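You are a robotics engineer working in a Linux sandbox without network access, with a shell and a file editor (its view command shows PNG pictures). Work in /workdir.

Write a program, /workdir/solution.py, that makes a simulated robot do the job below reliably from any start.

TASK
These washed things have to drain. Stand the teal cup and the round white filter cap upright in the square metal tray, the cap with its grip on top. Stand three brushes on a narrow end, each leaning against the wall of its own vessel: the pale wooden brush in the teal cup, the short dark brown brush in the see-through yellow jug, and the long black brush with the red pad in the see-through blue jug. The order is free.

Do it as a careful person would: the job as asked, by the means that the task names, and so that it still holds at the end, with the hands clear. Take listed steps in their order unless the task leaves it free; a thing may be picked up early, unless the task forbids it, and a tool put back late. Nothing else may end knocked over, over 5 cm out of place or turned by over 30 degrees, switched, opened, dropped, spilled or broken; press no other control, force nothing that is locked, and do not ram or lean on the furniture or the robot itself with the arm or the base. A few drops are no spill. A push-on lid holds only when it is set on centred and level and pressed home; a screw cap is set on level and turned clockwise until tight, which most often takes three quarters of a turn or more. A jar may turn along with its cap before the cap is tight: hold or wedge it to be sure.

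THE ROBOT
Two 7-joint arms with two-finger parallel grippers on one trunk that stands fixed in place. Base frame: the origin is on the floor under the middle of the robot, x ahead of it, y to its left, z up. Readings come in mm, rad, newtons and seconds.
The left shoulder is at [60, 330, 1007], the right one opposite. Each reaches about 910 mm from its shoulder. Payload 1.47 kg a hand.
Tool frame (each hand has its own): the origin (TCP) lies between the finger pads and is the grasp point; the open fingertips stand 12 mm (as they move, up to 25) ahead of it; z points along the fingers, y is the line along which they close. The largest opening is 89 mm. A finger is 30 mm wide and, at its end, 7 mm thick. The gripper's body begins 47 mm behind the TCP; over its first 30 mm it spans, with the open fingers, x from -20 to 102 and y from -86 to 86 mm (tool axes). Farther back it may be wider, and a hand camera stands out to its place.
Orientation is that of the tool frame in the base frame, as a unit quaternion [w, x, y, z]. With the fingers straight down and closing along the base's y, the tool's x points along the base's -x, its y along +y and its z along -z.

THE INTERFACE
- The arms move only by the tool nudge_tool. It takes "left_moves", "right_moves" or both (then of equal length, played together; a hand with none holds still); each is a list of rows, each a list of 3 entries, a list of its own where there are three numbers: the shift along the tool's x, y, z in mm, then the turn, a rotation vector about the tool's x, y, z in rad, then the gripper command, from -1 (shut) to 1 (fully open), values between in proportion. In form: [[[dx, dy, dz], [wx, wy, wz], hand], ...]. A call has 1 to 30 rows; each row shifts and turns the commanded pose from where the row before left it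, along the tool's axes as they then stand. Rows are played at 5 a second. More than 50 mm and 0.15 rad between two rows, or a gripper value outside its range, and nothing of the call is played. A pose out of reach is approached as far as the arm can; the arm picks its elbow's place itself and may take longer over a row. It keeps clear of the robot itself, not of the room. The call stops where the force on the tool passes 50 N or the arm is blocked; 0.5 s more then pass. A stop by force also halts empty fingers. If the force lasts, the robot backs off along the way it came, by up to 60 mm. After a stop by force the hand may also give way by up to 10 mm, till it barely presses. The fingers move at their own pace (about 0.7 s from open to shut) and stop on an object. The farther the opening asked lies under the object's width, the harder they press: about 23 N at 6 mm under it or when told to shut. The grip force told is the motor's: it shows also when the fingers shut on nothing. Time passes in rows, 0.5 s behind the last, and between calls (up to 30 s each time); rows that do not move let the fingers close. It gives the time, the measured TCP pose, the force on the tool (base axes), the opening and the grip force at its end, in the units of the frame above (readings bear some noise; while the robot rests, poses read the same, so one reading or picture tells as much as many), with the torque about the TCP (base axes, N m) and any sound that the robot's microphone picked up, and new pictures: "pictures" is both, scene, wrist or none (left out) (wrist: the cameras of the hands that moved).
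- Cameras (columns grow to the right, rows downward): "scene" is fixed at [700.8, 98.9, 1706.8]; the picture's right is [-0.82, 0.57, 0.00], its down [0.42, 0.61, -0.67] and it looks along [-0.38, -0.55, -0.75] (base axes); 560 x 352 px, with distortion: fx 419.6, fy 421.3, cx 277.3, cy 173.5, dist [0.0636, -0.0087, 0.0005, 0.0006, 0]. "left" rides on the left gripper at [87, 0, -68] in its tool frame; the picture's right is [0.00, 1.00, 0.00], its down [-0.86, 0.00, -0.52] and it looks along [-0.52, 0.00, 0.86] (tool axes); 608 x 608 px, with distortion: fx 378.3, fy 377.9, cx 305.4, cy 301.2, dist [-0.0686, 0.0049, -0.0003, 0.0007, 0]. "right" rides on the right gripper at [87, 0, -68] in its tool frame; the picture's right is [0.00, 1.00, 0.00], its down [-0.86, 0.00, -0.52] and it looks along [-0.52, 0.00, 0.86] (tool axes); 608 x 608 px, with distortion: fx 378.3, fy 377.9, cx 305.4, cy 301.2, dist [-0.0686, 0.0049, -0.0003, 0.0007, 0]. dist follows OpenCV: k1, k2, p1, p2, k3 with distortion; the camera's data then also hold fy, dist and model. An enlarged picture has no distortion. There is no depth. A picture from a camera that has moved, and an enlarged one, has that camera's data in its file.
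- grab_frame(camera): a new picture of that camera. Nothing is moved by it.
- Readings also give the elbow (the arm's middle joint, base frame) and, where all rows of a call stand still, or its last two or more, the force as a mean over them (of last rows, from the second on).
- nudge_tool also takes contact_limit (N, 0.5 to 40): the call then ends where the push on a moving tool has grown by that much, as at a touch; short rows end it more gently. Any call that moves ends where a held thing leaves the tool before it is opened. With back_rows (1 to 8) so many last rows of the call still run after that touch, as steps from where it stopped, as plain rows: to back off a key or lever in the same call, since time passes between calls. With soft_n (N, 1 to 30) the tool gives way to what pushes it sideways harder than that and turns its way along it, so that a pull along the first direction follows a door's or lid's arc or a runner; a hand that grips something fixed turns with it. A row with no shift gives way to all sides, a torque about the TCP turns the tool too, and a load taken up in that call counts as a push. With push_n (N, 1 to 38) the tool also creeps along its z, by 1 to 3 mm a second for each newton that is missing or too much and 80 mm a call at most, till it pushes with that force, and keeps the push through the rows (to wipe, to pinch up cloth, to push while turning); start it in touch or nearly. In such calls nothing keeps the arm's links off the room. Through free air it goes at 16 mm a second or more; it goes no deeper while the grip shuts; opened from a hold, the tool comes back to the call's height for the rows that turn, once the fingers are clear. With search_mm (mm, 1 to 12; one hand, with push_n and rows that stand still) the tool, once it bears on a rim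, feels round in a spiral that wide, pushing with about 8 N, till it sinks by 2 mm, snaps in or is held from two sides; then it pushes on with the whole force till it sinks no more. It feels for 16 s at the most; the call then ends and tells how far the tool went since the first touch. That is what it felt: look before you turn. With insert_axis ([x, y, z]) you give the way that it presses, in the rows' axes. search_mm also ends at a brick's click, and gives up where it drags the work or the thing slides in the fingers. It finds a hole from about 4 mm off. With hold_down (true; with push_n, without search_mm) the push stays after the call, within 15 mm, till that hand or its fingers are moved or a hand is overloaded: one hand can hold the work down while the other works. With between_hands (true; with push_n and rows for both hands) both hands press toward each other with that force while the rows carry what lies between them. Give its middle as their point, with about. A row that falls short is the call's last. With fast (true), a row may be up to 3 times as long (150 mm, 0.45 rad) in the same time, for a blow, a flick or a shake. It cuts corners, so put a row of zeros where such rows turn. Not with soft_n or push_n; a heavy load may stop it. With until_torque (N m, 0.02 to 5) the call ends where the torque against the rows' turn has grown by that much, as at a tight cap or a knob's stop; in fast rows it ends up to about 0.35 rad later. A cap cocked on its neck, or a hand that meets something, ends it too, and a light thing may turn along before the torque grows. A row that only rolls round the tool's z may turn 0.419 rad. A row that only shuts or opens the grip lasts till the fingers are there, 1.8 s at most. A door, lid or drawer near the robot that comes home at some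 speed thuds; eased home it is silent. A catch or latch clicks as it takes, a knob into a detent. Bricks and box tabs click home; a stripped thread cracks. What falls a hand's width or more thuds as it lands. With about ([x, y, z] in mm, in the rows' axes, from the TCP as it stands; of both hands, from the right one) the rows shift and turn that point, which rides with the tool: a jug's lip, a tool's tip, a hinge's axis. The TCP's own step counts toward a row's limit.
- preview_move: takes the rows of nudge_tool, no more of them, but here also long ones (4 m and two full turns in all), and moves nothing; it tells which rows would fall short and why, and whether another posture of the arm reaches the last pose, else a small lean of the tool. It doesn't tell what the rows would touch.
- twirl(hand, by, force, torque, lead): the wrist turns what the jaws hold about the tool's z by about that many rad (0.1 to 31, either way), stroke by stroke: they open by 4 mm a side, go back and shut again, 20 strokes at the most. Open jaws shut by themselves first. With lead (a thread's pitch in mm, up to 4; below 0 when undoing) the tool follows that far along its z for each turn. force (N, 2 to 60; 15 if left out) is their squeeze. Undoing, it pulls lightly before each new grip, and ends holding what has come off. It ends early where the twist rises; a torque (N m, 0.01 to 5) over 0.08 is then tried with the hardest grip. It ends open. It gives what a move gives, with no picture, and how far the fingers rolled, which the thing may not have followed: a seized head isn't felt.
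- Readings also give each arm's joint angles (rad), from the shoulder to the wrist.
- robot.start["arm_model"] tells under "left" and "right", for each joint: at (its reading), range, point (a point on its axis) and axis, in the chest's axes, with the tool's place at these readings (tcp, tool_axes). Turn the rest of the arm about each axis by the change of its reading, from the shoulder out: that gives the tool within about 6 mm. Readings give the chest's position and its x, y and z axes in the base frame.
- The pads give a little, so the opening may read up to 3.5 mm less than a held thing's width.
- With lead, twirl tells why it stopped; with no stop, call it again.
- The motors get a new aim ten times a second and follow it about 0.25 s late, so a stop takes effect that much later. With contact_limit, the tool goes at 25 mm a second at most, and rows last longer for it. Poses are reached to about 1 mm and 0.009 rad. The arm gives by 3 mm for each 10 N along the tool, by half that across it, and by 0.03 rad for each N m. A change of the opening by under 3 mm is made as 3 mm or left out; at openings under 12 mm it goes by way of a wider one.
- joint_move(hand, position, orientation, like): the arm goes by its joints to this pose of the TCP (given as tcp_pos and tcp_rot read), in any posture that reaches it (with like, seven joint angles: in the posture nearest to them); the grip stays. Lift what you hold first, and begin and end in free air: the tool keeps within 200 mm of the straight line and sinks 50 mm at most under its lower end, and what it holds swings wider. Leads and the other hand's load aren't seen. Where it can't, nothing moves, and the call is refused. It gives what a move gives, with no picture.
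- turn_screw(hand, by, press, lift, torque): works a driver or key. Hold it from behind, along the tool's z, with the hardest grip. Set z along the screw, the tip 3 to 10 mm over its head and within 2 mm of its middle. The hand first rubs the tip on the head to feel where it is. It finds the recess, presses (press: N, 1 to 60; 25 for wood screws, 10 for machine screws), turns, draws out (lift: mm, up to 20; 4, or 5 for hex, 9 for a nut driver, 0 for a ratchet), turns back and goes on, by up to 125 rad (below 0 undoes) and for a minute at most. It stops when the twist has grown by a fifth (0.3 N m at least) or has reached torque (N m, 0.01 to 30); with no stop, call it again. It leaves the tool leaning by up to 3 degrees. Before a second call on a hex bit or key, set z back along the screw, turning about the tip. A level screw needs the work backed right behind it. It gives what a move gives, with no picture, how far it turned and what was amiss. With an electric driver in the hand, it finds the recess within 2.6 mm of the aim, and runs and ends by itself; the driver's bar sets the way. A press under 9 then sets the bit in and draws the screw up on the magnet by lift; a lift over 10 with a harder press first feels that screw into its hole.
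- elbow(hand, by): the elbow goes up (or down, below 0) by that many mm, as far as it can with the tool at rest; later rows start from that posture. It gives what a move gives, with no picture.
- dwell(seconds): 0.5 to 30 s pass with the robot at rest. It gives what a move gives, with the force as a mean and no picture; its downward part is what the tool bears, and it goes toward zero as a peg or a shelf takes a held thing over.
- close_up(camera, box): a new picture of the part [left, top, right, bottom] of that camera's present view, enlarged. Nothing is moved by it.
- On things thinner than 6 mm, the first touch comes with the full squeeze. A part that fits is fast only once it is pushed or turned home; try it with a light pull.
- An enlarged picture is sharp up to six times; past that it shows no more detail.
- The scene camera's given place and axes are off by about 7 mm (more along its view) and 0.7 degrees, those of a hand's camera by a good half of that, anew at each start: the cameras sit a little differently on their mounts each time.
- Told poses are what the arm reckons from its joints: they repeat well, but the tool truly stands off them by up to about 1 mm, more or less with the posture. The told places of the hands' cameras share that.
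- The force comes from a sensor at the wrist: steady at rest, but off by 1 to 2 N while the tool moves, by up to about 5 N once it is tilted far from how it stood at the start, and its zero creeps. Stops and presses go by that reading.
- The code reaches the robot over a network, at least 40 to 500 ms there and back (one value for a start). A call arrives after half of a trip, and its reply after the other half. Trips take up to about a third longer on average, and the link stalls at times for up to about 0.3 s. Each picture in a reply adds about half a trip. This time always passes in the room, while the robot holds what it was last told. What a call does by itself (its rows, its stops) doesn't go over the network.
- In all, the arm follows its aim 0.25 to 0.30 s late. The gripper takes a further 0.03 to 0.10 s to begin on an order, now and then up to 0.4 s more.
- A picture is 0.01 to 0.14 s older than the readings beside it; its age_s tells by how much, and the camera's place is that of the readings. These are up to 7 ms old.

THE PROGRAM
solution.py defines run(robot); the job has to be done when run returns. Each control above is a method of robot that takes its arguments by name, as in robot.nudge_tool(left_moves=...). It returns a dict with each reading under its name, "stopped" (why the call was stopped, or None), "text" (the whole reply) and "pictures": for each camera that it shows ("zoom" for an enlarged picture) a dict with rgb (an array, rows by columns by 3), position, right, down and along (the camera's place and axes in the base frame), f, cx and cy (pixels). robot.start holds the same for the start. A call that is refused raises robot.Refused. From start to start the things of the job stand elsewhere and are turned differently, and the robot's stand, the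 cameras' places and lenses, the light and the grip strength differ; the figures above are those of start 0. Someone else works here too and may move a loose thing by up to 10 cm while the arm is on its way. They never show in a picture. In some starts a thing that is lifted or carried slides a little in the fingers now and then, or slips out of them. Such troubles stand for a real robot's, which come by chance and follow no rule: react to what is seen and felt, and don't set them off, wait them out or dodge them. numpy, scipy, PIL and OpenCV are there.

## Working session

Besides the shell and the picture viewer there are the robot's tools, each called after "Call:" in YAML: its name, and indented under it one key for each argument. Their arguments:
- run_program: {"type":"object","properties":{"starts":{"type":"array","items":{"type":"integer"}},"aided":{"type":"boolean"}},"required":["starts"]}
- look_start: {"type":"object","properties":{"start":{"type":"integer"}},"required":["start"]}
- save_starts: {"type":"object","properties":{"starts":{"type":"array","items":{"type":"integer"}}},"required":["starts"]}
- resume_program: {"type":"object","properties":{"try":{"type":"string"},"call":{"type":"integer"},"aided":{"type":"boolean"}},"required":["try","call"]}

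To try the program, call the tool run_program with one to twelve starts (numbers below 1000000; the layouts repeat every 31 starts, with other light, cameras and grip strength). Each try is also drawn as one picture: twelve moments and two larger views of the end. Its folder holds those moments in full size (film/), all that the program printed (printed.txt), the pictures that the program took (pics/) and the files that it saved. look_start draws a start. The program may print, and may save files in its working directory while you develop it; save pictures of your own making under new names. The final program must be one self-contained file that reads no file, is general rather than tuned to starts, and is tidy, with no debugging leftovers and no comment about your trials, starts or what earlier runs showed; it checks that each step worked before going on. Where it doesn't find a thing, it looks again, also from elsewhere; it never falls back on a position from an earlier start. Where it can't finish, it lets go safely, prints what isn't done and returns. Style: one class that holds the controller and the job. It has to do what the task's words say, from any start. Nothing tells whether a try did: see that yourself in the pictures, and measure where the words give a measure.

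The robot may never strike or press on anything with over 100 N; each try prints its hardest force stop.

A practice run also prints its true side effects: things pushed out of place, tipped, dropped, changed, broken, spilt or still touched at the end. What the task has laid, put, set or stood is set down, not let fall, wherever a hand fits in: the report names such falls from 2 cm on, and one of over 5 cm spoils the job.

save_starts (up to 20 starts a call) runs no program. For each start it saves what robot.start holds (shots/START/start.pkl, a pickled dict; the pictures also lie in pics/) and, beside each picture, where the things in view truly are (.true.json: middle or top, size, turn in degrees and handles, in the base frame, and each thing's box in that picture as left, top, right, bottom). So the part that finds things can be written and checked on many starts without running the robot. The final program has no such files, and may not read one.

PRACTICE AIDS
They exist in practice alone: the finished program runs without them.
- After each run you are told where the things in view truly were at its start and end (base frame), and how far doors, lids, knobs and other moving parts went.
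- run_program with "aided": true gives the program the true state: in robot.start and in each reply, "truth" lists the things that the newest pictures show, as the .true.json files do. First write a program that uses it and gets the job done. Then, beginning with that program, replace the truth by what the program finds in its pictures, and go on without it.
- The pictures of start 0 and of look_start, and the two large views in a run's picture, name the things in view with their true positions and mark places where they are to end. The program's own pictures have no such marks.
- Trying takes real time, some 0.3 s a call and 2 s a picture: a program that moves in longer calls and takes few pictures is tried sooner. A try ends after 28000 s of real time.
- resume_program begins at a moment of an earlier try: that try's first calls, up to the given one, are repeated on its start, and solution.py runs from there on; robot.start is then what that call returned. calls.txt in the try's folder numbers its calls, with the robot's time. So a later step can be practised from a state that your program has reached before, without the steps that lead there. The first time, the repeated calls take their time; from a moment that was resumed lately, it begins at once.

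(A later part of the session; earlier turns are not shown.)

```bash
cd /workdir && ls -la . src dev runs | head -100 && wc -l src/*.py && cat dev/build.sh && cat src/10_shapes.py
```

```text
.:
total 40
drwxr-xr-x  9 agent agent 4096 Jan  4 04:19 .
drwxr-xr-x 22 root  root  4096 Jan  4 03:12 ..
drwxr-xr-x  3 agent agent 4096 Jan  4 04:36 dev
drwxr-xr-x  2 agent agent 4096 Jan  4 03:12 pics
drwxr-xr-x 20 agent agent 4096 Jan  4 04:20 runs
drwxr-xr-x 42 agent agent 4096 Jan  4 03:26 shots
-rw-r--r--  1 agent agent  265 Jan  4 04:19 solution.py
drwxr-xr-x  2 agent agent 4096 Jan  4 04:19 src
drwxr-xr-x  3 agent agent 4096 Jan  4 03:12 start0
drwxr-xr-x  2 agent agent 4096 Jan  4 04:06 viz

dev:
total 180
drwxr-xr-x 3 agent agent  4096 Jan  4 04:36 .
drwxr-xr-x 9 agent agent  4096 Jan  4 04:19 ..
drwxr-xr-x 2 agent agent  4096 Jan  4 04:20 __pycache__
-rwxr-xr-x 1 agent agent    52 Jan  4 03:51 build.sh
-rw-r--r-- 1 agent agent  2018 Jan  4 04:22 col.py
-rw-r--r-- 1 agent agent 55094 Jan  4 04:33 core.py
-rw-r--r-- 1 agent agent   383 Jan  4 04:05 crop.py
-rw-r--r-- 1 agent agent  1481 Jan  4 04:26 dbg.py
-rw-r--r-- 1 agent agent  4870 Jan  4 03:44 dims.py
-rw-r--r-- 1 agent agent  3060 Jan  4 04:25 exp1.py
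-rw-r--r-- 1 agent agent  3060 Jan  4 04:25 exp2.py
-rw-r--r-- 1 agent agent   898 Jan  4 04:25 exp3.py
-rw-r--r-- 1 agent agent  1382 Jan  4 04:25 exp4.py
-rw-r--r-- 1 agent agent  2329 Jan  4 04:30 fitbottle.py
-rw-r--r-- 1 agent agent  2898 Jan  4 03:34 kin.py
-rw-r--r-- 1 agent agent  1059 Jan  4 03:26 m1.py
-rw-r--r-- 1 agent agent   752 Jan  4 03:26 m2.py
-rw-r--r-- 1 agent agent   495 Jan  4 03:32 m3.py
-rw-r--r-- 1 agent agent   470 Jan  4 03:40 m4.py
-rw-r--r-- 1 agent agent  1166 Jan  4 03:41 m5.py
-rw-r--r-- 1 agent agent   770 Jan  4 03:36 mont.py
-rw-r--r-- 1 agent agent   906 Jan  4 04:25 offplan.py
-rw-r--r-- 1 agent agent  2011 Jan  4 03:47 ortho.py
-rw-r--r-- 1 agent agent  6602 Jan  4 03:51 rooms.pkl
-rw-r--r-- 1 agent agent  1526 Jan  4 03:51 rooms.py
-rw-r--r-- 1 agent agent   604 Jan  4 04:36 tcap.py
-rw-r--r-- 1 agent agent   352 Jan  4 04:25 troom.py
-rw-r--r-- 1 agent agent   655 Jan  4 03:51 truthworld.py
-rw-r--r-- 1 agent agent  1311 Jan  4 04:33 tsurvey.py
-rw-r--r-- 1 agent agent  3636 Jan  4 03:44 vis0.py

runs:
total 80
drwxr-xr-x 20 agent agent 4096 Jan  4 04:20 .
drwxr-xr-x  9 agent agent 4096 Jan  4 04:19 ..
drwxr-xr-x  4 agent agent 4096 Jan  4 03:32 003_start13
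drwxr-xr-x  4 agent agent 4096 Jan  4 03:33 004_start13
drwxr-xr-x  4 agent agent 4096 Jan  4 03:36 005_start13
drwxr-xr-x  4 agent agent 4096 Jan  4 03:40 006_start13
drwxr-xr-x  4 agent agent 4096 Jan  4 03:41 007_start13
drwxr-xr-x  4 agent agent 4096 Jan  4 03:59 008_start13
drwxr-xr-x  4 agent agent 4096 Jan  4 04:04 009_start13
drwxr-xr-x  4 agent agent 4096 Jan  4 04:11 010_start13
drwxr-xr-x  4 agent agent 4096 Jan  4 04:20 011_start0
drwxr-xr-x  4 agent agent 4096 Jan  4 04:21 011_start1
drwxr-xr-x  4 agent agent 4096 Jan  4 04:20 011_start10
drwxr-xr-x  4 agent agent 4096 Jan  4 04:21 011_start12
drwxr-xr-x  4 agent agent 4096 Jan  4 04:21 011_start15
drwxr-xr-x  4 agent agent 4096 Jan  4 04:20 011_start18
drwxr-xr-x  4 agent agent 4096 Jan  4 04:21 011_start22
drwxr-xr-x  4 agent agent 4096 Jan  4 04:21 011_start24
drwxr-xr-x  4 agent agent 4096 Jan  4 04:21 011_start27
drwxr-xr-x  4 agent agent 4096 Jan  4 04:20 011_start5

src:
total 72
drwxr-xr-x 2 agent agent  4096 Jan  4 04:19 .
drwxr-xr-x 9 agent agent  4096 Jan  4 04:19 ..
-rw-r--r-- 1 agent agent 10773 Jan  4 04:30 10_shapes.py
-rw-r--r-- 1 agent agent  9162 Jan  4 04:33 20_pictures.py
-rw-r--r-- 1 agent agent 14155 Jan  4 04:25 30_arm.py
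-rw-r--r-- 1 agent agent 10010 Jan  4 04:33 40_see.py
-rw-r--r-- 1 agent agent 10994 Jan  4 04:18 50_plan.py
  253 src/10_shapes.py
  169 src/20_pictures.py
  270 src/30_arm.py
  167 src/40_see.py
  183 src/50_plan.py
 1042 total
#!/bin/bash
cd /workdir; cat src/*.py > dev/core.py
"""Stand the washed things up to drain.

Each thing has a small 3D model. The models are matched to the outlines in the
cameras' pictures, which gives the things' poses, the counter's height and the
cameras' mounting errors. Grasps and placings are then chosen among many
candidates by reach and clearance, and every step is checked by sight and touch.

Units are mm and rad. A pose is a 4x4 matrix. A thing's own frame has its origin
in the middle of its foot, x along its length (or toward its handle) and z up.
"""
from itertools import product
from types import SimpleNamespace as Record

import cv2
import numpy as np
from scipy.spatial import ConvexHull, cKDTree
from scipy.spatial.transform import Rotation

X, Y, Z = np.eye(3)
DEG = np.pi / 180


# ---------------------------------------------------------------- geometry

def unit(v):
    return v / np.linalg.norm(v, axis=-1, keepdims=True)


def pose(rotation, place):
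    T = np.eye(4)
    T[:3, :3], T[:3, 3] = rotation, place
    return T


def shift(v):
    return pose(np.eye(3), v)


def turn(axis, angle):
    return pose(Rotation.from_rotvec(axis * angle).as_matrix(), 0)


def twist(step):
    """The pose for a shift step[:3] and a rotation vector step[3:]."""
    return pose(Rotation.from_rotvec(step[3:]).as_matrix(), step[:3])


def frame(y, z, place):
    return pose(np.stack([np.cross(y, z), y, z], axis=1), place)


def inverse(T):
    return np.linalg.inv(T)


def carry(T, points):
    """Points moved by a pose, or by each of a stack of poses."""
    moved = points @ np.swapaxes(T[..., :3, :3], -1, -2)
    return moved + (T[:3, 3] if T.ndim == 2 else T[..., None, :3, 3])


def apart(A, B):
    """Distance and angle between two poses."""
    cosine = (np.trace(A[:3, :3].T @ B[:3, :3]) - 1) / 2
    return np.linalg.norm(A[:3, 3] - B[:3, 3]), np.arccos(np.clip(cosine, -1, 1))


def between(A, B, step, angle):
    """Poses on the straight way from A to B, with B but without A."""
    spin = Rotation.from_matrix(A[:3, :3].T @ B[:3, :3]).as_rotvec()
    way = B[:3, 3] - A[:3, 3]
    n = int(np.ceil(max(np.linalg.norm(way) / step, np.linalg.norm(spin) / angle, 1)))
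    return [shift(way * k / n) @ A @ turn(spin, k / n) for k in range(1, n + 1)]


# ------------------------------------------------------------------ shapes

def ring(half_x, half_y, corner, z, at=(0, 0), n=5):
    """Corners of a level rectangle with rounded corners."""
    a = np.linspace(0, np.pi / 2, n)
    quarter = np.c_[half_x - corner * (1 - np.cos(a)), half_y - corner * (1 - np.sin(a))]
    xy = np.vstack([quarter, quarter[::-1] * [-1, 1], -quarter, quarter[::-1] * [1, -1]])
    return np.c_[xy + at, np.full(len(xy), z)]


def disc(radius, z, at=(0, 0)):
    return ring(radius, radius, radius, z, at, n=9)


def block(half_x, half_y, corner, low, high, edge, at=(0, 0)):
    """Corners of a block with rounded upright corners and rounded edges."""
    return np.vstack([ring(half_x - a * edge, half_y - a * edge, max(corner - a * edge, 0.1),
                           z + sign * b * edge, at)
                      for z, sign in ((low, 1), (high, -1)) for a, b in ((0, 1), (0.29, 0.29), (1, 0))])


def box(low, high):
    return np.array(list(product(*zip(low, high))), float)


def rod(a, b, radius):
    """Corners of a round bar that lies in the x-z plane."""
    t = np.linspace(0, 2 * np.pi, 12, endpoint=False)[:, None]
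    circle = radius * (np.cos(t) * unit(np.cross(np.subtract(b, a), Y)) + np.sin(t) * Y)
    return np.vstack([a + circle, b + circle])


def planes(corners):
    return np.unique(ConvexHull(corners).equations.round(3), axis=0)


def part(corners, colour=None, kind="solid"):
    """A convex part: 'solid', 'open' at the top, 'clear' and open, or a mere 'line'.

    Its outline is looked for in the pictures unless colour is None.
    """
    corners = np.vstack(corners)
    return Record(corners=corners, colour=colour, kind=kind,
                  planes=planes(corners) if kind in ("solid", "open") else None)


def skin(corners, step, lid=True):
    """Points spread over the surface of a convex body."""
    hull, points = ConvexHull(corners), []
    for triangle, plane in zip(corners[hull.simplices], hull.equations):
        if lid or plane[2] < 0.99:
            n = int(np.linalg.norm(triangle - np.roll(triangle, 1, 0), axis=1).max() / step * 1.5) + 1
            a, b = np.triu_indices(n + 1)
            points.append(np.c_[a, b - a, n - b] @ triangle / n)
    return thin(np.vstack(points), step)


def thin(points, step):
    cells = np.floor(points / step).astype(np.int64) @ [1 << 40, 1 << 20, 1]
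    return points[np.unique(cells, return_index=True)[1]]


def model(parts, inside=None, symmetry=1, step=2.5, wrapped=False):
    """A thing: its parts, its hollow, and points for clearance checks on it or on its convex hull."""
    thing = Record(parts=parts, symmetry=symmetry, corners=np.vstack([p.corners for p in parts]))
    points = [skin(p.corners, step, p.kind == "solid") for p in parts if p.kind != "line"]
    if wrapped:
        points = [skin(thing.corners, step), thing.corners]
    if inside is not None:
        inside = np.vstack(inside)
        points.append(skin(inside, step, lid=False))
        thing.walls = planes(inside)[abs(planes(inside)[:, 2]) < 0.9]
        thing.floor, thing.rim = inside[:, 2].min(), inside[:, 2].max()
    thing.points = np.vstack(points)
    thing.coarse = thin(thing.points, 7)
    low, high = thing.points.min(0), thing.points.max(0)
    thing.middle, thing.radius = (low + high) / 2, np.linalg.norm(high - low) / 2
    return thing


def short_brush(half, colour):
    return model([part(block(half, 18, 11, 18, 42, 5), colour),
                  part(box([8 - half, -11.5, 0], [half - 8, 11.5, 19]))], symmetry=2, wrapped=True)


def jug(foot, top, height, reach, low, high, colour):
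    return model([part([disc(foot, 0), disc(top, height)], "clear " + colour, "clear"),
                  part(disc(top, height), "any", "line"),
                  part(rod([reach - 2, 0, low + 5], [reach, 0, high - 5], 5.3), colour),
                  part(rod([top - 1, 0, high], [reach - 5, 0, high], 5.3), colour),
                  part(rod([foot + 2, 0, low], [reach - 7, 0, low], 5.3), colour)],
                 inside=[disc(foot - 2, 4), disc(top - 2, height)])


def pump_bottle(y, colour):
    return [part([ring(45, 57, 36, 0, (0, y)), ring(48, 60, 39, 8, (0, y)), ring(48, 60, 39, 146, (0, y)),
                  ring(43, 54, 36, 158, (0, y)), disc(14, 176, (0, y))], colour),
            part(box([-18, y - 18, 176], [18, y + 18, 234])),
            part(box([-124, y - 7, 203], [0, y + 7, 230]))]


def column(x, y, radius, height):
    return part([disc(radius, 0, (x, y)), disc(radius, height, (x, y))])


CUP, CAP, TRAY = "teal cup", "filter cap", "metal tray"
PALE, BROWN, LONG = "pale wooden brush", "dark brown brush", "long black brush"
YELLOW, BLUE, ROOM = "yellow jug", "blue jug", "row of pump bottles"

MODELS = {
    CUP: model([part([ring(61, 37.5, 17, 0, n=3), ring(66.5, 42, 20, 66, n=3)], "teal", "open"),
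                part(ring(63, 38.5, 17, 66, n=3), "any", "line")],
               inside=[ring(57.5, 34, 14, 4, n=3), ring(63, 38.5, 17, 66, n=3)], symmetry=2),
    CAP: model([part([disc(29, 0), disc(29, 13)], "white"),
                part(block(26, 5, 2, 12, 37.5, 1.2), "white")], symmetry=2),
    TRAY: model([part([ring(98, 98, 15, 0), ring(99, 99, 18.5, 44)], "any", "open"),
                 part(ring(98, 98, 17.5, 44), "any", "line")],
                inside=[ring(95, 95, 14, 4), ring(97, 97, 17, 44)], symmetry=4, step=3.5),
    PALE: short_brush(60, "tan"),
    BROWN: short_brush(50, "brown"),
    LONG: model([part([block(63.5, 29.5, 14, 0, 17.5, 3, (-59, 0)), block(3, 11, 3, 0, 17.5, 2, (20, 0))], "black"),
                 part(block(53.5, 11, 8, 0, 17, 3, (68.5, 0)), "black"),
                 part(box([-113.5, -24.5, 17], [-10, 24.5, 20]), "red")], wrapped=True),
    YELLOW: jug(38.5, 44, 100, 77, 25, 87, "yellow"),
    BLUE: jug(43.5, 49.5, 115, 84, 28, 100, "blue"),
}

# What else stands on the counter, seen from the middle pump bottle; x points to the wall.
MODELS[ROOM] = model(
    pump_bottle(180, "blue") + pump_bottle(0, "pink") + pump_bottle(-180, None)
    + [column(-261, -351, 36, 55), column(19, -381, 46, 215), column(-102, -441, 46, 215),
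       column(-221, -522, 46, 215), column(-391, -564, 46, 215), column(-165, 547, 56, 120),
       part(box([-250, 535, 0], [-200, 570, 115])), part(box([-175, 535, 150], [-145, 620, 270])),
       part(box([-310, 610, 0], [-20, 850, 310]))], step=7)
COUNTER_EDGE, BACK_WALL = -477, 115
CUPBOARD_FRONT, CUPBOARD_BOTTOM = -245, 590

VESSEL = {CUP: TRAY, CAP: TRAY, PALE: CUP, BROWN: YELLOW, LONG: BLUE}

# Ways to lean a brush: the side that faces the wall, the lean in degrees, and a cost.
SHORT_LEANS = ((-Z, 14, 0), (Y, 20, 2), (-Y, 20, 2), (Z, 27, 3))
LEANS = {PALE: SHORT_LEANS, BROWN: SHORT_LEANS, LONG: ((-Z, 13, 0), (Z, 13, 0.3))}


# -------------------------------------------------------------------- hand

HANDS = ("left", "right")
OPEN = 89.0

# How far a camera's told place (mm) and axes (rad) may be off.
MOUNT_ERROR = {"scene": np.array([7, 7, 12, 0.012, 0.012, 0.012]),
               **{hand: np.array([4, 4, 6, 0.007, 0.007, 0.007]) for hand in HANDS}}


def fingertip(opening):
    """How far the fingertips stand ahead of the TCP."""
    return np.sqrt(55 ** 2 - max(opening / 2 - 9, 0) ** 2) - 30


def hand_balls(opening):
    """Balls (x, y, z, radius, wanted clearance) that fill the gripper, in the tool frame."""
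    tip, y = fingertip(opening), opening / 2
    hinge = np.array([0, y + 10, tip - 46])
    knuckle = np.array([0, np.interp(opening, [0, 49, 89], [47, 66, 79]),
                        np.interp(opening, [0, 49, 89], [-46, -54, -67])])
    side = [(x, y + 3.5, tip - z, 3.5, 3) for x in np.linspace(-13, 13, 5) for z in np.linspace(3, 37, 6)]
    side += [(x, y + 6.5, tip - z, 6, 3) for x in (-3.5, 3.5) for z in (14, 22, 30, 38)]
    side += [(*(hinge + [x, 0, 0]), 7, 4) for x in (-8, 0, 8)]
    side += [(*(hinge + (knuckle - hinge) * k), 9, 6) for k in (0.3, 0.55, 0.8, 1)]
    side += [(0, knuckle[1] - 14, knuckle[2] - 12, 9, 6), (-8, y, tip - 58, 8, 5), (8, y, tip - 58, 8, 5)]
    side += [(x, y, -59, 13, 7) for x in (-9, 9) for y in (9, 24, 39)]
    side += [(0, 12, -78, 26, 9), (0, 30, -78, 26, 9), (0, 25, -103, 31, 10), (0, 19, -128, 37, 10)]
    side = np.array(side)
    middle = [(0, 0, z, 43, 12) for z in (-160, -190, -220, -255)]
    middle += [(91, 0, -80, 20, 10), (72, 0, -100, 9, 8), (55, 0, -112, 9, 8),
               (-45, 0, -100, 23, 8), (0, -45, -165, 14, 10)]
    return np.vstack([side, side * [1, -1, 1, 1, 1], middle])
```

```bash
cd /workdir && cat src/20_pictures.py src/30_arm.py
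```

```text
# ---------------------------------------------------------------- pictures

# Hue and its spread in degrees, then the ranges of saturation and of lightness against the counter's.
COLOURS = {
    "teal": (176, 18, 0.3, 9, -9, 9), "red": (5, 24, 0.6, 9, -9, 9), "pink": (15, 30, 0.14, 0.6, -0.5, 9),
    "tan": (-63, 16, 0.2, 0.7, -0.4, 9), "brown": (-35, 18, 0.25, 0.75, -9, 0),
    "yellow": (-80, 12, 0.5, 9, -9, 9), "clear yellow": (-69, 18, 0.09, 0.5, -9, 0.3),
    "blue": (132, 18, 0.45, 9, -9, 9), "clear blue": (120, 30, 0.07, 0.5, -9, 0.1),
    "white": (0, 360, -1, 0.12, -0.15, 9), "black": (0, 360, -1, 0.25, -9, -0.75),
}


def camera_pose(picture):
    axes = np.stack([picture["right"], picture["down"], picture["along"]], axis=1)
    return pose(Rotation.from_matrix(axes).as_matrix(), picture["position"])


def chroma(rgb):
    """Red and blue against green, and lightness, all as logarithms."""
    light = np.log(cv2.GaussianBlur(rgb.astype("f4"), (0, 0), 1) + 12)
    return light[..., ::2] - light[..., 1:2], light.mean(2)


def colour_cast(picture):
    tint, light = chroma(picture["rgb"])
    return np.median(tint[(light > np.median(light) - 0.2) & (picture["rgb"].max(2) < 250)], axis=0)


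def make_view(picture, camera, cast):
    """A picture without distortion and colour cast, with its edges."""
    rgb, f, centre = picture["rgb"], picture["f"], np.array([picture["cx"], picture["cy"]])
    free = np.ones(rgb.shape[:2], "u1")
    if "dist" in picture:
        lens, ideal = (np.array([[f, 0, centre[0]], [0, fy, centre[1]], [0, 0, 1]]) for fy in (picture["fy"], f))
        rgb, free = (cv2.undistort(image, lens, np.array(picture["dist"]), None, ideal) for image in (rgb, free))
    free = cv2.erode(free, np.ones((11, 11)), borderValue=0)
    smooth = np.log(cv2.GaussianBlur(rgb.astype("f4"), (0, 0), 0.8) + 20)
    dx, dy = (cv2.Scharr(smooth, -1, *order, scale=1 / 16) for order in ((1, 0), (0, 1)))
    tint, light = chroma(rgb)
    tint -= cast
    return Record(camera=camera, told=camera_pose(picture), f=f, centre=centre, free=free, colours={},
                  edges=np.dstack([(dx * dx).sum(2), (dx * dy).sum(2), (dy * dy).sum(2)]),
                  hue=np.arctan2(tint[..., 1], tint[..., 0]) / DEG, saturation=np.linalg.norm(tint, axis=2),
                  light=light - np.percentile(light, 60))


def colour_map(view, colour):
    """How well each pixel fits a colour, from 0 to 1."""
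    if colour not in view.colours:
        hue, spread, dull, vivid, dark, bright = COLOURS[colour]
        margins = ((spread - abs((view.hue - hue + 180) % 360 - 180)) / 12,
                   (view.saturation - dull) / (0.5 * abs(dull)), (vivid - view.saturation) / (0.5 * vivid),
                   (view.light - dark) / 0.4, (bright - view.light) / 0.4)
        view.colours[colour] = np.clip(0.7 + np.minimum.reduce(margins), 0, 1).astype("f4")
    return view.colours[colour]


def project(view, points):
    """Pixels of points that are given in the camera's frame."""
    return view.f * points[..., :2] / np.maximum(points[..., 2:], 1) + view.centre


def sample(image, pixels):
    return cv2.remap(image, np.asarray(pixels, "f4"), None, cv2.INTER_LINEAR)


def evidence(view, colour, pixels, normals, scale):
    """How much the pixels look like the edge of a thing of that colour, and the edge's strength."""
    xx, xy, yy = np.moveaxis(sample(view.edges, pixels), -1, 0)
    nx, ny = np.moveaxis(normals.astype("f4"), -1, 0)
    across = np.maximum(xx * nx * nx + 2 * xy * nx * ny + yy * ny * ny, 0)
    likeness = across ** 2 / (xx + yy + 0.06 ** 2) / (xx + yy + 1e-9)
    if colour in COLOURS:
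        aside = ((2 + scale) * normals).astype("f4")
        inner, outer = (sample(colour_map(view, colour), pixels + side * aside) for side in (-1, 1))
        likeness *= (0.1 + 0.9 * inner) * (1 - 0.6 * outer)
    return likeness, np.sqrt(across)


def outline(thing, T, step):
    """Points along the outlines of a thing that T poses in a camera's frame, their normals and parts."""
    found = [(np.zeros((0, 3)), np.zeros((0, 2)), np.zeros(0, int))]
    for index, piece in enumerate(thing.parts):
        corners = carry(T, piece.corners)
        if piece.colour is None or corners[:, 2].min() < 15:
            continue
        flat = corners[:, :2] / corners[:, 2:] * corners[:, 2].mean()
        start = cv2.convexHull(flat.astype("f4"), returnPoints=False)[:, 0]
        end = np.roll(start, -1)
        sides = flat[end] - flat[start]
        lengths = np.linalg.norm(sides, axis=1) + 1e-9
        ends = np.cumsum(lengths)
        along = np.arange(step / 2, ends[-1], step)
        k = np.searchsorted(ends, along)
        share = ((ends[k] - along) / lengths[k])[:, None]
        found.append((corners[start[k]] * share + corners[end[k]] * (1 - share),
                      sides[k, ::-1] * [1, -1] / lengths[k, None], np.full(len(k), index)))
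    return [np.concatenate(column) for column in zip(*found)]


def hidden(thing, T, points):
    """Which of the points in a camera's frame lie behind a thing that T poses in it."""
    middle, rays = carry(T, thing.middle), unit(points)
    near = np.flatnonzero(np.linalg.norm(np.cross(rays, middle), axis=1) < thing.radius)
    behind, back = np.zeros(len(points), bool), inverse(T)
    points = carry(back, points[near])
    for piece in thing.parts:
        if piece.planes is None or not len(near):
            continue
        height = points @ piece.planes[:, :3].T + piece.planes[:, 3] + 0.7
        rate = (back[:3, 3] - points) @ piece.planes[:, :3].T
        crossing = -height / np.where(abs(rate) < 1e-9, 1e-9, rate)
        enter, exits = np.where(rate < 0, crossing, -9).max(1), np.where(rate >= 0, crossing, 9)
        through = (enter < exits.min(1)) & (exits.min(1) > 0) & (enter < 1)
        if piece.kind == "open":
            through &= (enter > 0) | (piece.planes[exits.argmin(1), 2] < 0.99)
        behind[near] |= through
    return behind


def edge_offsets(view, thing, points, normals, parts, reach):
    """For outline points, the offset in pixels to the likeliest edge within reach mm, and its likeness."""
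    scale = view.f / points[:, 2].mean()
    span = int(max(3, reach * scale))
    offsets = np.arange(-span - 1, span + 2)
    pixels = project(view, points)[:, None] + offsets[:, None] * normals[:, None]
    likeness, strength = np.zeros((2, len(points), len(offsets)))
    for index in np.unique(parts):
        own = parts == index
        likeness[own], strength[own] = evidence(view, thing.parts[index].colour, pixels[own], normals[own, None], scale)
    before, at, after = strength[:, :-2], strength[:, 1:-1], strength[:, 2:]
    likeness = likeness[:, 1:-1] * (at >= before) * (at >= after)
    best = np.arange(len(points)), (likeness * at ** 0.25 * np.exp(-0.5 * (offsets[1:-1] / span) ** 2)).argmax(1)
    finer = 0.5 * (after - before)[best] / np.maximum((2 * at - before - after)[best], 1e-6)
    return offsets[1:-1][best[1]] + np.clip(finer, -1, 1), likeness[best], scale


def vote(view, thing, poses, shifts, slack):
    """For every pose and shift in a camera's frame: the support that its outline has, and the share in view."""
    support, shown = np.zeros((2, len(poses), len(shifts)))
    middles = carry(poses, thing.middle[None]) + shifts
    sizes = view.f * (thing.radius + slack) / np.maximum(middles[..., 2:], 40)
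    size = np.array(view.free.shape[::-1])
    low, high = project(view, middles) - 1.5 * sizes, project(view, middles) + 1.5 * sizes
    inside = ((low < size) & (high > 0)).all(2) & (middles[..., 2] > 0)
    if not inside.any():
        return support, shown
    scale = view.f / max(np.median(middles[inside][:, 2]), 80)
    stride = 2 if scale < 2 else 3
    low, high = np.maximum(low[inside].min(0), 0).astype(int), np.minimum(high[inside].max(0), size).astype(int) + 1
    grid = np.dstack(np.meshgrid(*(np.arange(a, b, stride, dtype="f4") for a, b in zip(low, high))))
    free, kernel = sample(view.free, grid), np.ones([2 * int(slack * scale / stride) + 1] * 2, "u1")
    colours, maps = sorted({piece.colour for piece in thing.parts} - {None}), []
    for colour in colours:
        layers = np.array([cv2.dilate(evidence(view, colour, grid, normal, scale)[0], kernel)
                           for normal in np.exp(1j * np.pi / 8 * np.arange(16)).view(float).reshape(16, 2)])
        maps.extend((layers - 0.6 * layers.mean(0)) * free)
    maps = np.array(maps)
    first = np.array([16 * colours.index(piece.colour) if piece.colour else 0 for piece in thing.parts])
    for k in np.flatnonzero(inside.any(1)):
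        points, normals, parts = outline(thing, poses[k], 1.2 * slack + 2)
        pixels = (project(view, points + shifts[inside[k], None]) - low) / stride + 0.5
        u, v = (np.clip(pixels[..., n].astype(int), 0, free.shape[1 - n] - 1) for n in (0, 1))
        facing = np.round(np.arctan2(normals[:, 1], normals[:, 0]) * 8 / np.pi).astype(int) % 16
        support[k, inside[k]] = maps[first[parts] + facing, v, u].sum(1) / max(len(points), 1)
        shown[k, inside[k]] = free[v, u].sum(1) / max(len(points), 1)
    return support, shown

# --------------------------------------------------------------------- job

class Drainer:
    """Looks, plans and moves till the five things stand where they can drain."""

    def __init__(self, robot):
        self.robot = robot
        self.state = robot.start
        self.arms = {hand: self.read_arm(hand) for hand in HANDS}
        self.grip = {hand: OPEN for hand in HANDS}  # the opening asked of each hand
        self.mounts = {camera: np.zeros(6) for camera in ("scene", *HANDS)}  # the cameras' errors
        self.table = 900.0  # the counter's height, till it is measured
        self.at = {}        # pose of the room and of each thing that is not in a hand
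        self.load = None    # the thing in a hand: name, hand, and pose in the tool frame
        self.casts = {camera: colour_cast(self.state["pictures"][camera]) for camera in self.mounts}
        self.scene = self.view(self.state["pictures"]["scene"], "scene")

    # ---------------------------------------------------------- kinematics

    def read_arm(self, hand):
        told = self.state["arm_model"][hand]
        chest = pose(np.array(self.state["chest axes"]).T, self.state["chest position"])
        axes = unit(np.array(told["axis"]) @ chest[:3, :3].T)
        points = carry(chest, np.array(told["point"]))
        tool = Rotation.from_matrix(np.array(told["tool_axes"]).T).as_matrix()
        low, high = np.array(told["range"]).T
        eye = inverse(self.tool(hand)) @ camera_pose(self.state["pictures"][hand])
        return Record(zero=np.array(told["at"]), low=low, high=high, axes=axes, points=points, eye=eye,
                      cross=np.array([np.cross(np.eye(3), a) for a in axes]),
                      tool=chest @ pose(tool, told["tcp"]), shoulder=points[0])

    def tool(self, hand):
        w, x, y, z = self.state[hand + "_tcp_rot"]
        return pose(Rotation.from_quat([x, y, z, w]).as_matrix(), self.state[hand + "_tcp_pos"])

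    def joints(self, hand):
        return np.array(self.state[hand + "_joint angles"])

    def width(self, hand):
        return self.state[hand + "_gripper_width"]

    def forward(self, hand, q):
        """Tool poses, joint points and joint axes for rows of joint angles."""
        arm, q = self.arms[hand], np.atleast_2d(q)
        T, points, axes = np.tile(np.eye(4), (len(q), 1, 1)), [], []
        for j in range(7):
            points.append(T[:, :3, :3] @ arm.points[j] + T[:, :3, 3])
            axes.append(T[:, :3, :3] @ arm.axes[j])
            angle, K = (q[:, j] - arm.zero[j])[:, None, None], arm.cross[j]
            T[:, :3, :3] = T[:, :3, :3] @ (np.eye(3) + np.sin(angle) * K + (1 - np.cos(angle)) * (K @ K))
            T[:, :3, 3] = points[-1] - T[:, :3, :3] @ arm.points[j]
        return T @ arm.tool, np.stack(points, 1), np.stack(axes, 1)

    def solve(self, hand, goals, q, steps=14, tidy=False):
        """Joint angles near q for the goals, and whether they reach; tidy keeps the elbow up."""
        arm = self.arms[hand]
        q = np.broadcast_to(q, (len(goals), 7)).copy()
        low, high = arm.low + 0.12, arm.high - 0.12
        low[3], high[3], low[5] = 0.62, 2.8, -1.35
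        for k in range(steps + 1):
            T, points, axes = self.forward(hand, q)
            spin = Rotation.from_matrix(goals[:, :3, :3] @ T[:, :3, :3].transpose(0, 2, 1)).as_rotvec()
            error = np.hstack([(goals[:, :3, 3] - T[:, :3, 3]) / 300, spin])
            if k == steps:
                return q, np.linalg.norm(error, axis=1) < 0.004
            J = np.concatenate([np.cross(axes, T[:, None, :3, 3] - points) / 300, axes], axis=2)
            wish = np.zeros_like(q)
            if k < steps - 4:
                wish = 0.5 * (np.clip(q, low + 0.25, high - 0.25) - q)
                wish[:, 2] -= 0.3 * tidy * q[:, 2]
            rest = error - np.einsum("nj,njk->nk", wish, J)
            gram = J.transpose(0, 2, 1) @ J + 0.001 * np.eye(6)
            step = wish + (J @ np.linalg.solve(gram, rest[..., None]))[..., 0]
            q += step * np.minimum(1, 0.5 / (abs(step).max(1, keepdims=True) + 1e-9))
            if tidy and k < steps // 2:
                q[:, 6] = (q[:, 6] + np.pi) % (2 * np.pi) - np.pi
                q[:, :6] = np.clip(q[:, :6], low[:6], high[:6])
            else:
                q = np.clip(q, low, high)

    def postures(self, hand, goals):
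        """The easiest posture for each goal, and whether there is one."""
        arm = self.arms[hand]
        way = goals[:, :3, 3] - 200 * goals[:, :3, 2] - arm.shoulder
        wrists = np.array([[0, 1.2], [0, -0.3], [1.2, 0.9], [-1.2, 0.9]])
        q = np.zeros((len(goals), len(wrists), 7))
        q[..., 0] = arm.axes[0, 2] * np.arctan2(way[:, 1], way[:, 0])[:, None]
        q[..., 1], q[..., 3], q[..., 4:6] = 0.2, 1.4, wrists
        q, goals = q.reshape(-1, 7), np.repeat(goals, len(wrists), axis=0)
        T, _, axes = self.forward(hand, q)
        roll = np.einsum("nij,nik->njk", T[:, :3, :3], goals[:, :3, :3])
        q[:, 6] = (np.arctan2(roll[:, 1, 0] - roll[:, 0, 1], roll[:, 0, 0] + roll[:, 1, 1])
                   * np.sign((axes[:, 6] * T[:, :3, 2]).sum(1)))
        q, ok = self.solve(hand, goals, q, steps=22, tidy=True)
        best = (self.strain(q) + 99 * ~ok).reshape(-1, len(wrists)).argmin(1)
        best += np.arange(len(best)) * len(wrists)
        return q[best], ok[best]

    @staticmethod
    def strain(q):
        """How awkward a posture is: stretched, folded, twisted or near a joint's end."""
        def over(value, limit):
            return np.maximum(value - limit, 0)
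        return (4 * over(1.0, q[..., 3]) + 2 * over(q[..., 3], 2.4) + 0.3 * abs(q[..., 2])
                + 1.5 * over(abs(q[..., 2]), 1.0) + 0.1 * abs(q[..., 4]) + over(abs(q[..., 4]), 1.9)
                + 2 * over(-q[..., 5], 1.0) + 0.05 * abs(q[..., 6]) + 2 * over(abs(q[..., 6]), 2.5))

    def reach_left(self, hand, goals):
        """A quick upper bound on how much farther the arm could stretch at the goals."""
        way = goals[..., :3, 3] - 247 * goals[..., :3, 2] - self.arms[hand].shoulder
        along = (way * goals[..., :3, 2]).sum(-1)
        across = np.sqrt(np.maximum((way ** 2).sum(-1) - along ** 2, 0))
        return 649 - np.hypot(along, across - 76)

    # ----------------------------------------------------------- clearance

    def obstacles(self, without=()):
        points = [carry(T, MODELS[name].points) for name, T in self.at.items() if name not in without]
        return cKDTree(np.vstack(points or [np.zeros(3)]), balanced_tree=False, compact_nodes=False)

    def gaps(self, tree, centres, radii):
        """Free room round each ball, up to about 30 mm."""
        radii = np.broadcast_to(radii, centres.shape[:-1])
        distance = centres[..., 2] - self.table
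        for group, bound in ((radii < 15, 45), (radii >= 15, 115)):
            near = tree.query(centres[group], distance_upper_bound=bound)[0]
            distance[group] = np.minimum(distance[group], np.minimum(near, bound))
        if ROOM in self.at:
            depth, _, height = np.moveaxis(carry(inverse(self.at[ROOM]), centres), -1, 0)
            cupboard = np.maximum(CUPBOARD_FRONT - depth, CUPBOARD_BOTTOM - height)
            distance = np.minimum(distance, np.minimum(BACK_WALL - depth, cupboard))
        return distance - radii

    def hand_room(self, tree, tools, opening):
        """For each tool pose, the gripper's least clearance as a share of what is wanted."""
        balls = hand_balls(opening)
        return (self.gaps(tree, carry(tools, balls[:, :3]), balls[:, 3]) / balls[:, 4]).min(-1)

    def arm_balls(self, hand, q):
        _, points, axes = self.forward(hand, q)
        wrist, elbow = points[:, 5], points[:, 3]
        back = axes[:, 4] * np.sign(((elbow - wrist) * axes[:, 4]).sum(1, keepdims=True))
        centres = [wrist, wrist + 48 * axes[:, 5], wrist - 48 * axes[:, 5], elbow]
        centres += [wrist + back * d for d in (70, 140, 210, 280)]
        return np.stack(centres, 1), np.array([48, 44, 44, 65, 62, 55, 55, 60])

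    def arm_room(self, tree, hand, q):
        return self.gaps(tree, *self.arm_balls(hand, q)).min(-1) / 15

    def load_room(self, tree, name, poses):
        return self.gaps(tree, carry(poses, MODELS[name].coarse), 2).min(-1) / 6

    # -------------------------------------------------------------- moving

    def play(self, hand, poses, still=1, **options):
        """Lead the tool through the poses. Returns None, or why it stopped on the way."""
        command = 2 * self.grip[hand] / OPEN - 1
        poses = list(poses)
        poses += (poses[-1:] or [self.tool(hand)]) * still
        while poses:
            rows, last = [], self.tool(hand)
            while poses and len(rows) < 30:
                way = between(last, poses[0], 48, 0.145)
                if len(way) == 1:
                    poses.pop(0)
                step, last = inverse(last) @ way[0], way[0]
                rows.append([step[:3, 3].tolist(), Rotation.from_matrix(step[:3, :3]).as_rotvec().tolist(), command])
            self.state = self.robot.nudge_tool(**{hand + "_moves": rows}, **options)
            if self.state["stopped"]:
                return self.state["stopped"]
        return None

    def line(self, hand, *goals, step=25, **options):
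        poses = [self.tool(hand)]
        for goal in goals:
            poses += between(poses[-1], goal, step, step / 200)
        return self.play(hand, poses[1:], **options)

    def set_grip(self, hand, opening):
        self.grip[hand] = opening
        self.play(hand, [], still=2)

    def route(self, hand, goal):
        """A way from here to the posture goal: its tool poses, and how far it is from being clear."""
        tree, start = self.obstacles(), self.joints(hand)
        ends = self.forward(hand, [start, goal])[0]
        inward = unit((self.arms[hand].shoulder - ends[:, :3, 3]) * [1, 1, 0])
        options = list(product((0, 50, 100, 160, 230), (0, 70, 160, 280)))
        vias = []
        for q, T, back in zip((start, goal), ends, inward):
            raised = np.array([shift(up * Z + far * back) @ T for up, far in options])
            reached, ok = self.solve(hand, raised, q, steps=20)
            vias.append([(up + far, via) for (up, far), via, good in zip(options, reached, ok) if good] or [(0, q)])
        load = self.load if self.load and self.load.hand == hand else None
        opening = self.width(hand) if load else max(self.width(hand), self.grip[hand])

        def room(q):
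            tools = self.forward(hand, q)[0]
            least = np.minimum(self.hand_room(tree, tools, opening), self.arm_room(tree, hand, q))
            return np.minimum(least, self.load_room(tree, load.name, tools @ load.pose)) if load else least

        def leg(a, b):
            n = int(abs(b - a) @ [45, 45, 25, 35, 18, 20, 12]) + 2
            return np.linspace(a, b, min(n, 60))

        def shortfall(q, ease_from=()):
            """Missing clearance along q; near the route's own ends less is asked."""
            places, wanted = self.forward(hand, q)[0][:, :3, 3], np.full(len(q), 3.0)
            for k in ease_from:
                away = np.linalg.norm(places - ends[k, :3, 3], axis=1)
                wanted = np.minimum(wanted, at_ends[k] - 0.3 + away / 45)
            return np.maximum(wanted - room(q), 0).max()

        at_ends = room(np.array([start, goal]))
        outs = [(shortfall(leg(start, via), (0, 1)), far, via) for far, via in vias[0]]
        ins = [(shortfall(leg(via, goal), (0, 1)), far, via) for far, via in vias[1]]
        pairs = sorted(product(outs, ins), key=lambda p: 600 * max(p[0][0], p[1][0]) + p[0][1] + p[1][1])
        best = (np.inf,)
        for (bad_out, _, a), (bad_in, _, b) in pairs[:90]:
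            if max(bad_out, bad_in) < best[0]:
                bad = max(bad_out, bad_in, shortfall(leg(a, b), (0, 1)))
                if bad < best[0]:
                    best = (bad, a, b)
            if best[0] < 0.05:
                break
        bad, a, b = best
        return self.forward(hand, np.vstack([leg(start, a), leg(a, b), leg(b, goal)]))[0], bad

    def travel(self, hand, goal, posture):
        """Go round the obstacles to the tool pose goal. Returns None, or why it didn't get there."""
        tools, bad = self.route(hand, posture)
        if bad > 2.2:
            return "no clear way"
        poses, step = [self.tool(hand)], 45 if self.load is None else 36
        for T, after in zip(tools, [*tools[1:], goal]):
            distance, angle = apart(poses[-1], after)
            if distance > step or angle > 0.14:
                poses.append(T)
        stop = self.play(hand, poses[1:] + [goal], still=2)
        distance, angle = apart(self.tool(hand), goal)
        if stop is None and (distance > 8 or angle > 0.05):
            return "the arm fell short"
        return stop

    def go(self, hand, goal):
        posture, ok = self.postures(hand, goal[None])
        return self.travel(hand, goal, posture[0]) if ok[0] else "out of reach"

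    def rest_pose(self, hand):
        """Fingers down in front of the hand's own shoulder, clear of the work."""
        shoulder = self.arms[hand].shoulder
        return frame(-Y, -Z, [shoulder[0] + 270, shoulder[1], self.table + 330])

    def park(self, hand):
        """Take the empty hand to its rest pose and untwist the arm there."""
        goal = self.rest_pose(hand)
        posture = self.postures(hand, goal[None])[0][0]
        if abs(self.joints(hand) - posture).max() < 0.1:
            return
        if self.tool(hand)[2, 3] < self.table + 290:
            self.travel(hand, goal, posture)
        if abs(self.joints(hand) - posture).max() > 0.25 and self.tool(hand)[2, 3] > self.table + 280:
            x, y, z, w = Rotation.from_matrix(goal[:3, :3]).as_quat().tolist()
            try:
                self.state = self.robot.joint_move(hand=hand, position=goal[:3, 3].tolist(),
                                                   orientation=[w, x, y, z], like=posture.tolist())
            except self.robot.Refused:
                self.travel(hand, goal, posture)
```

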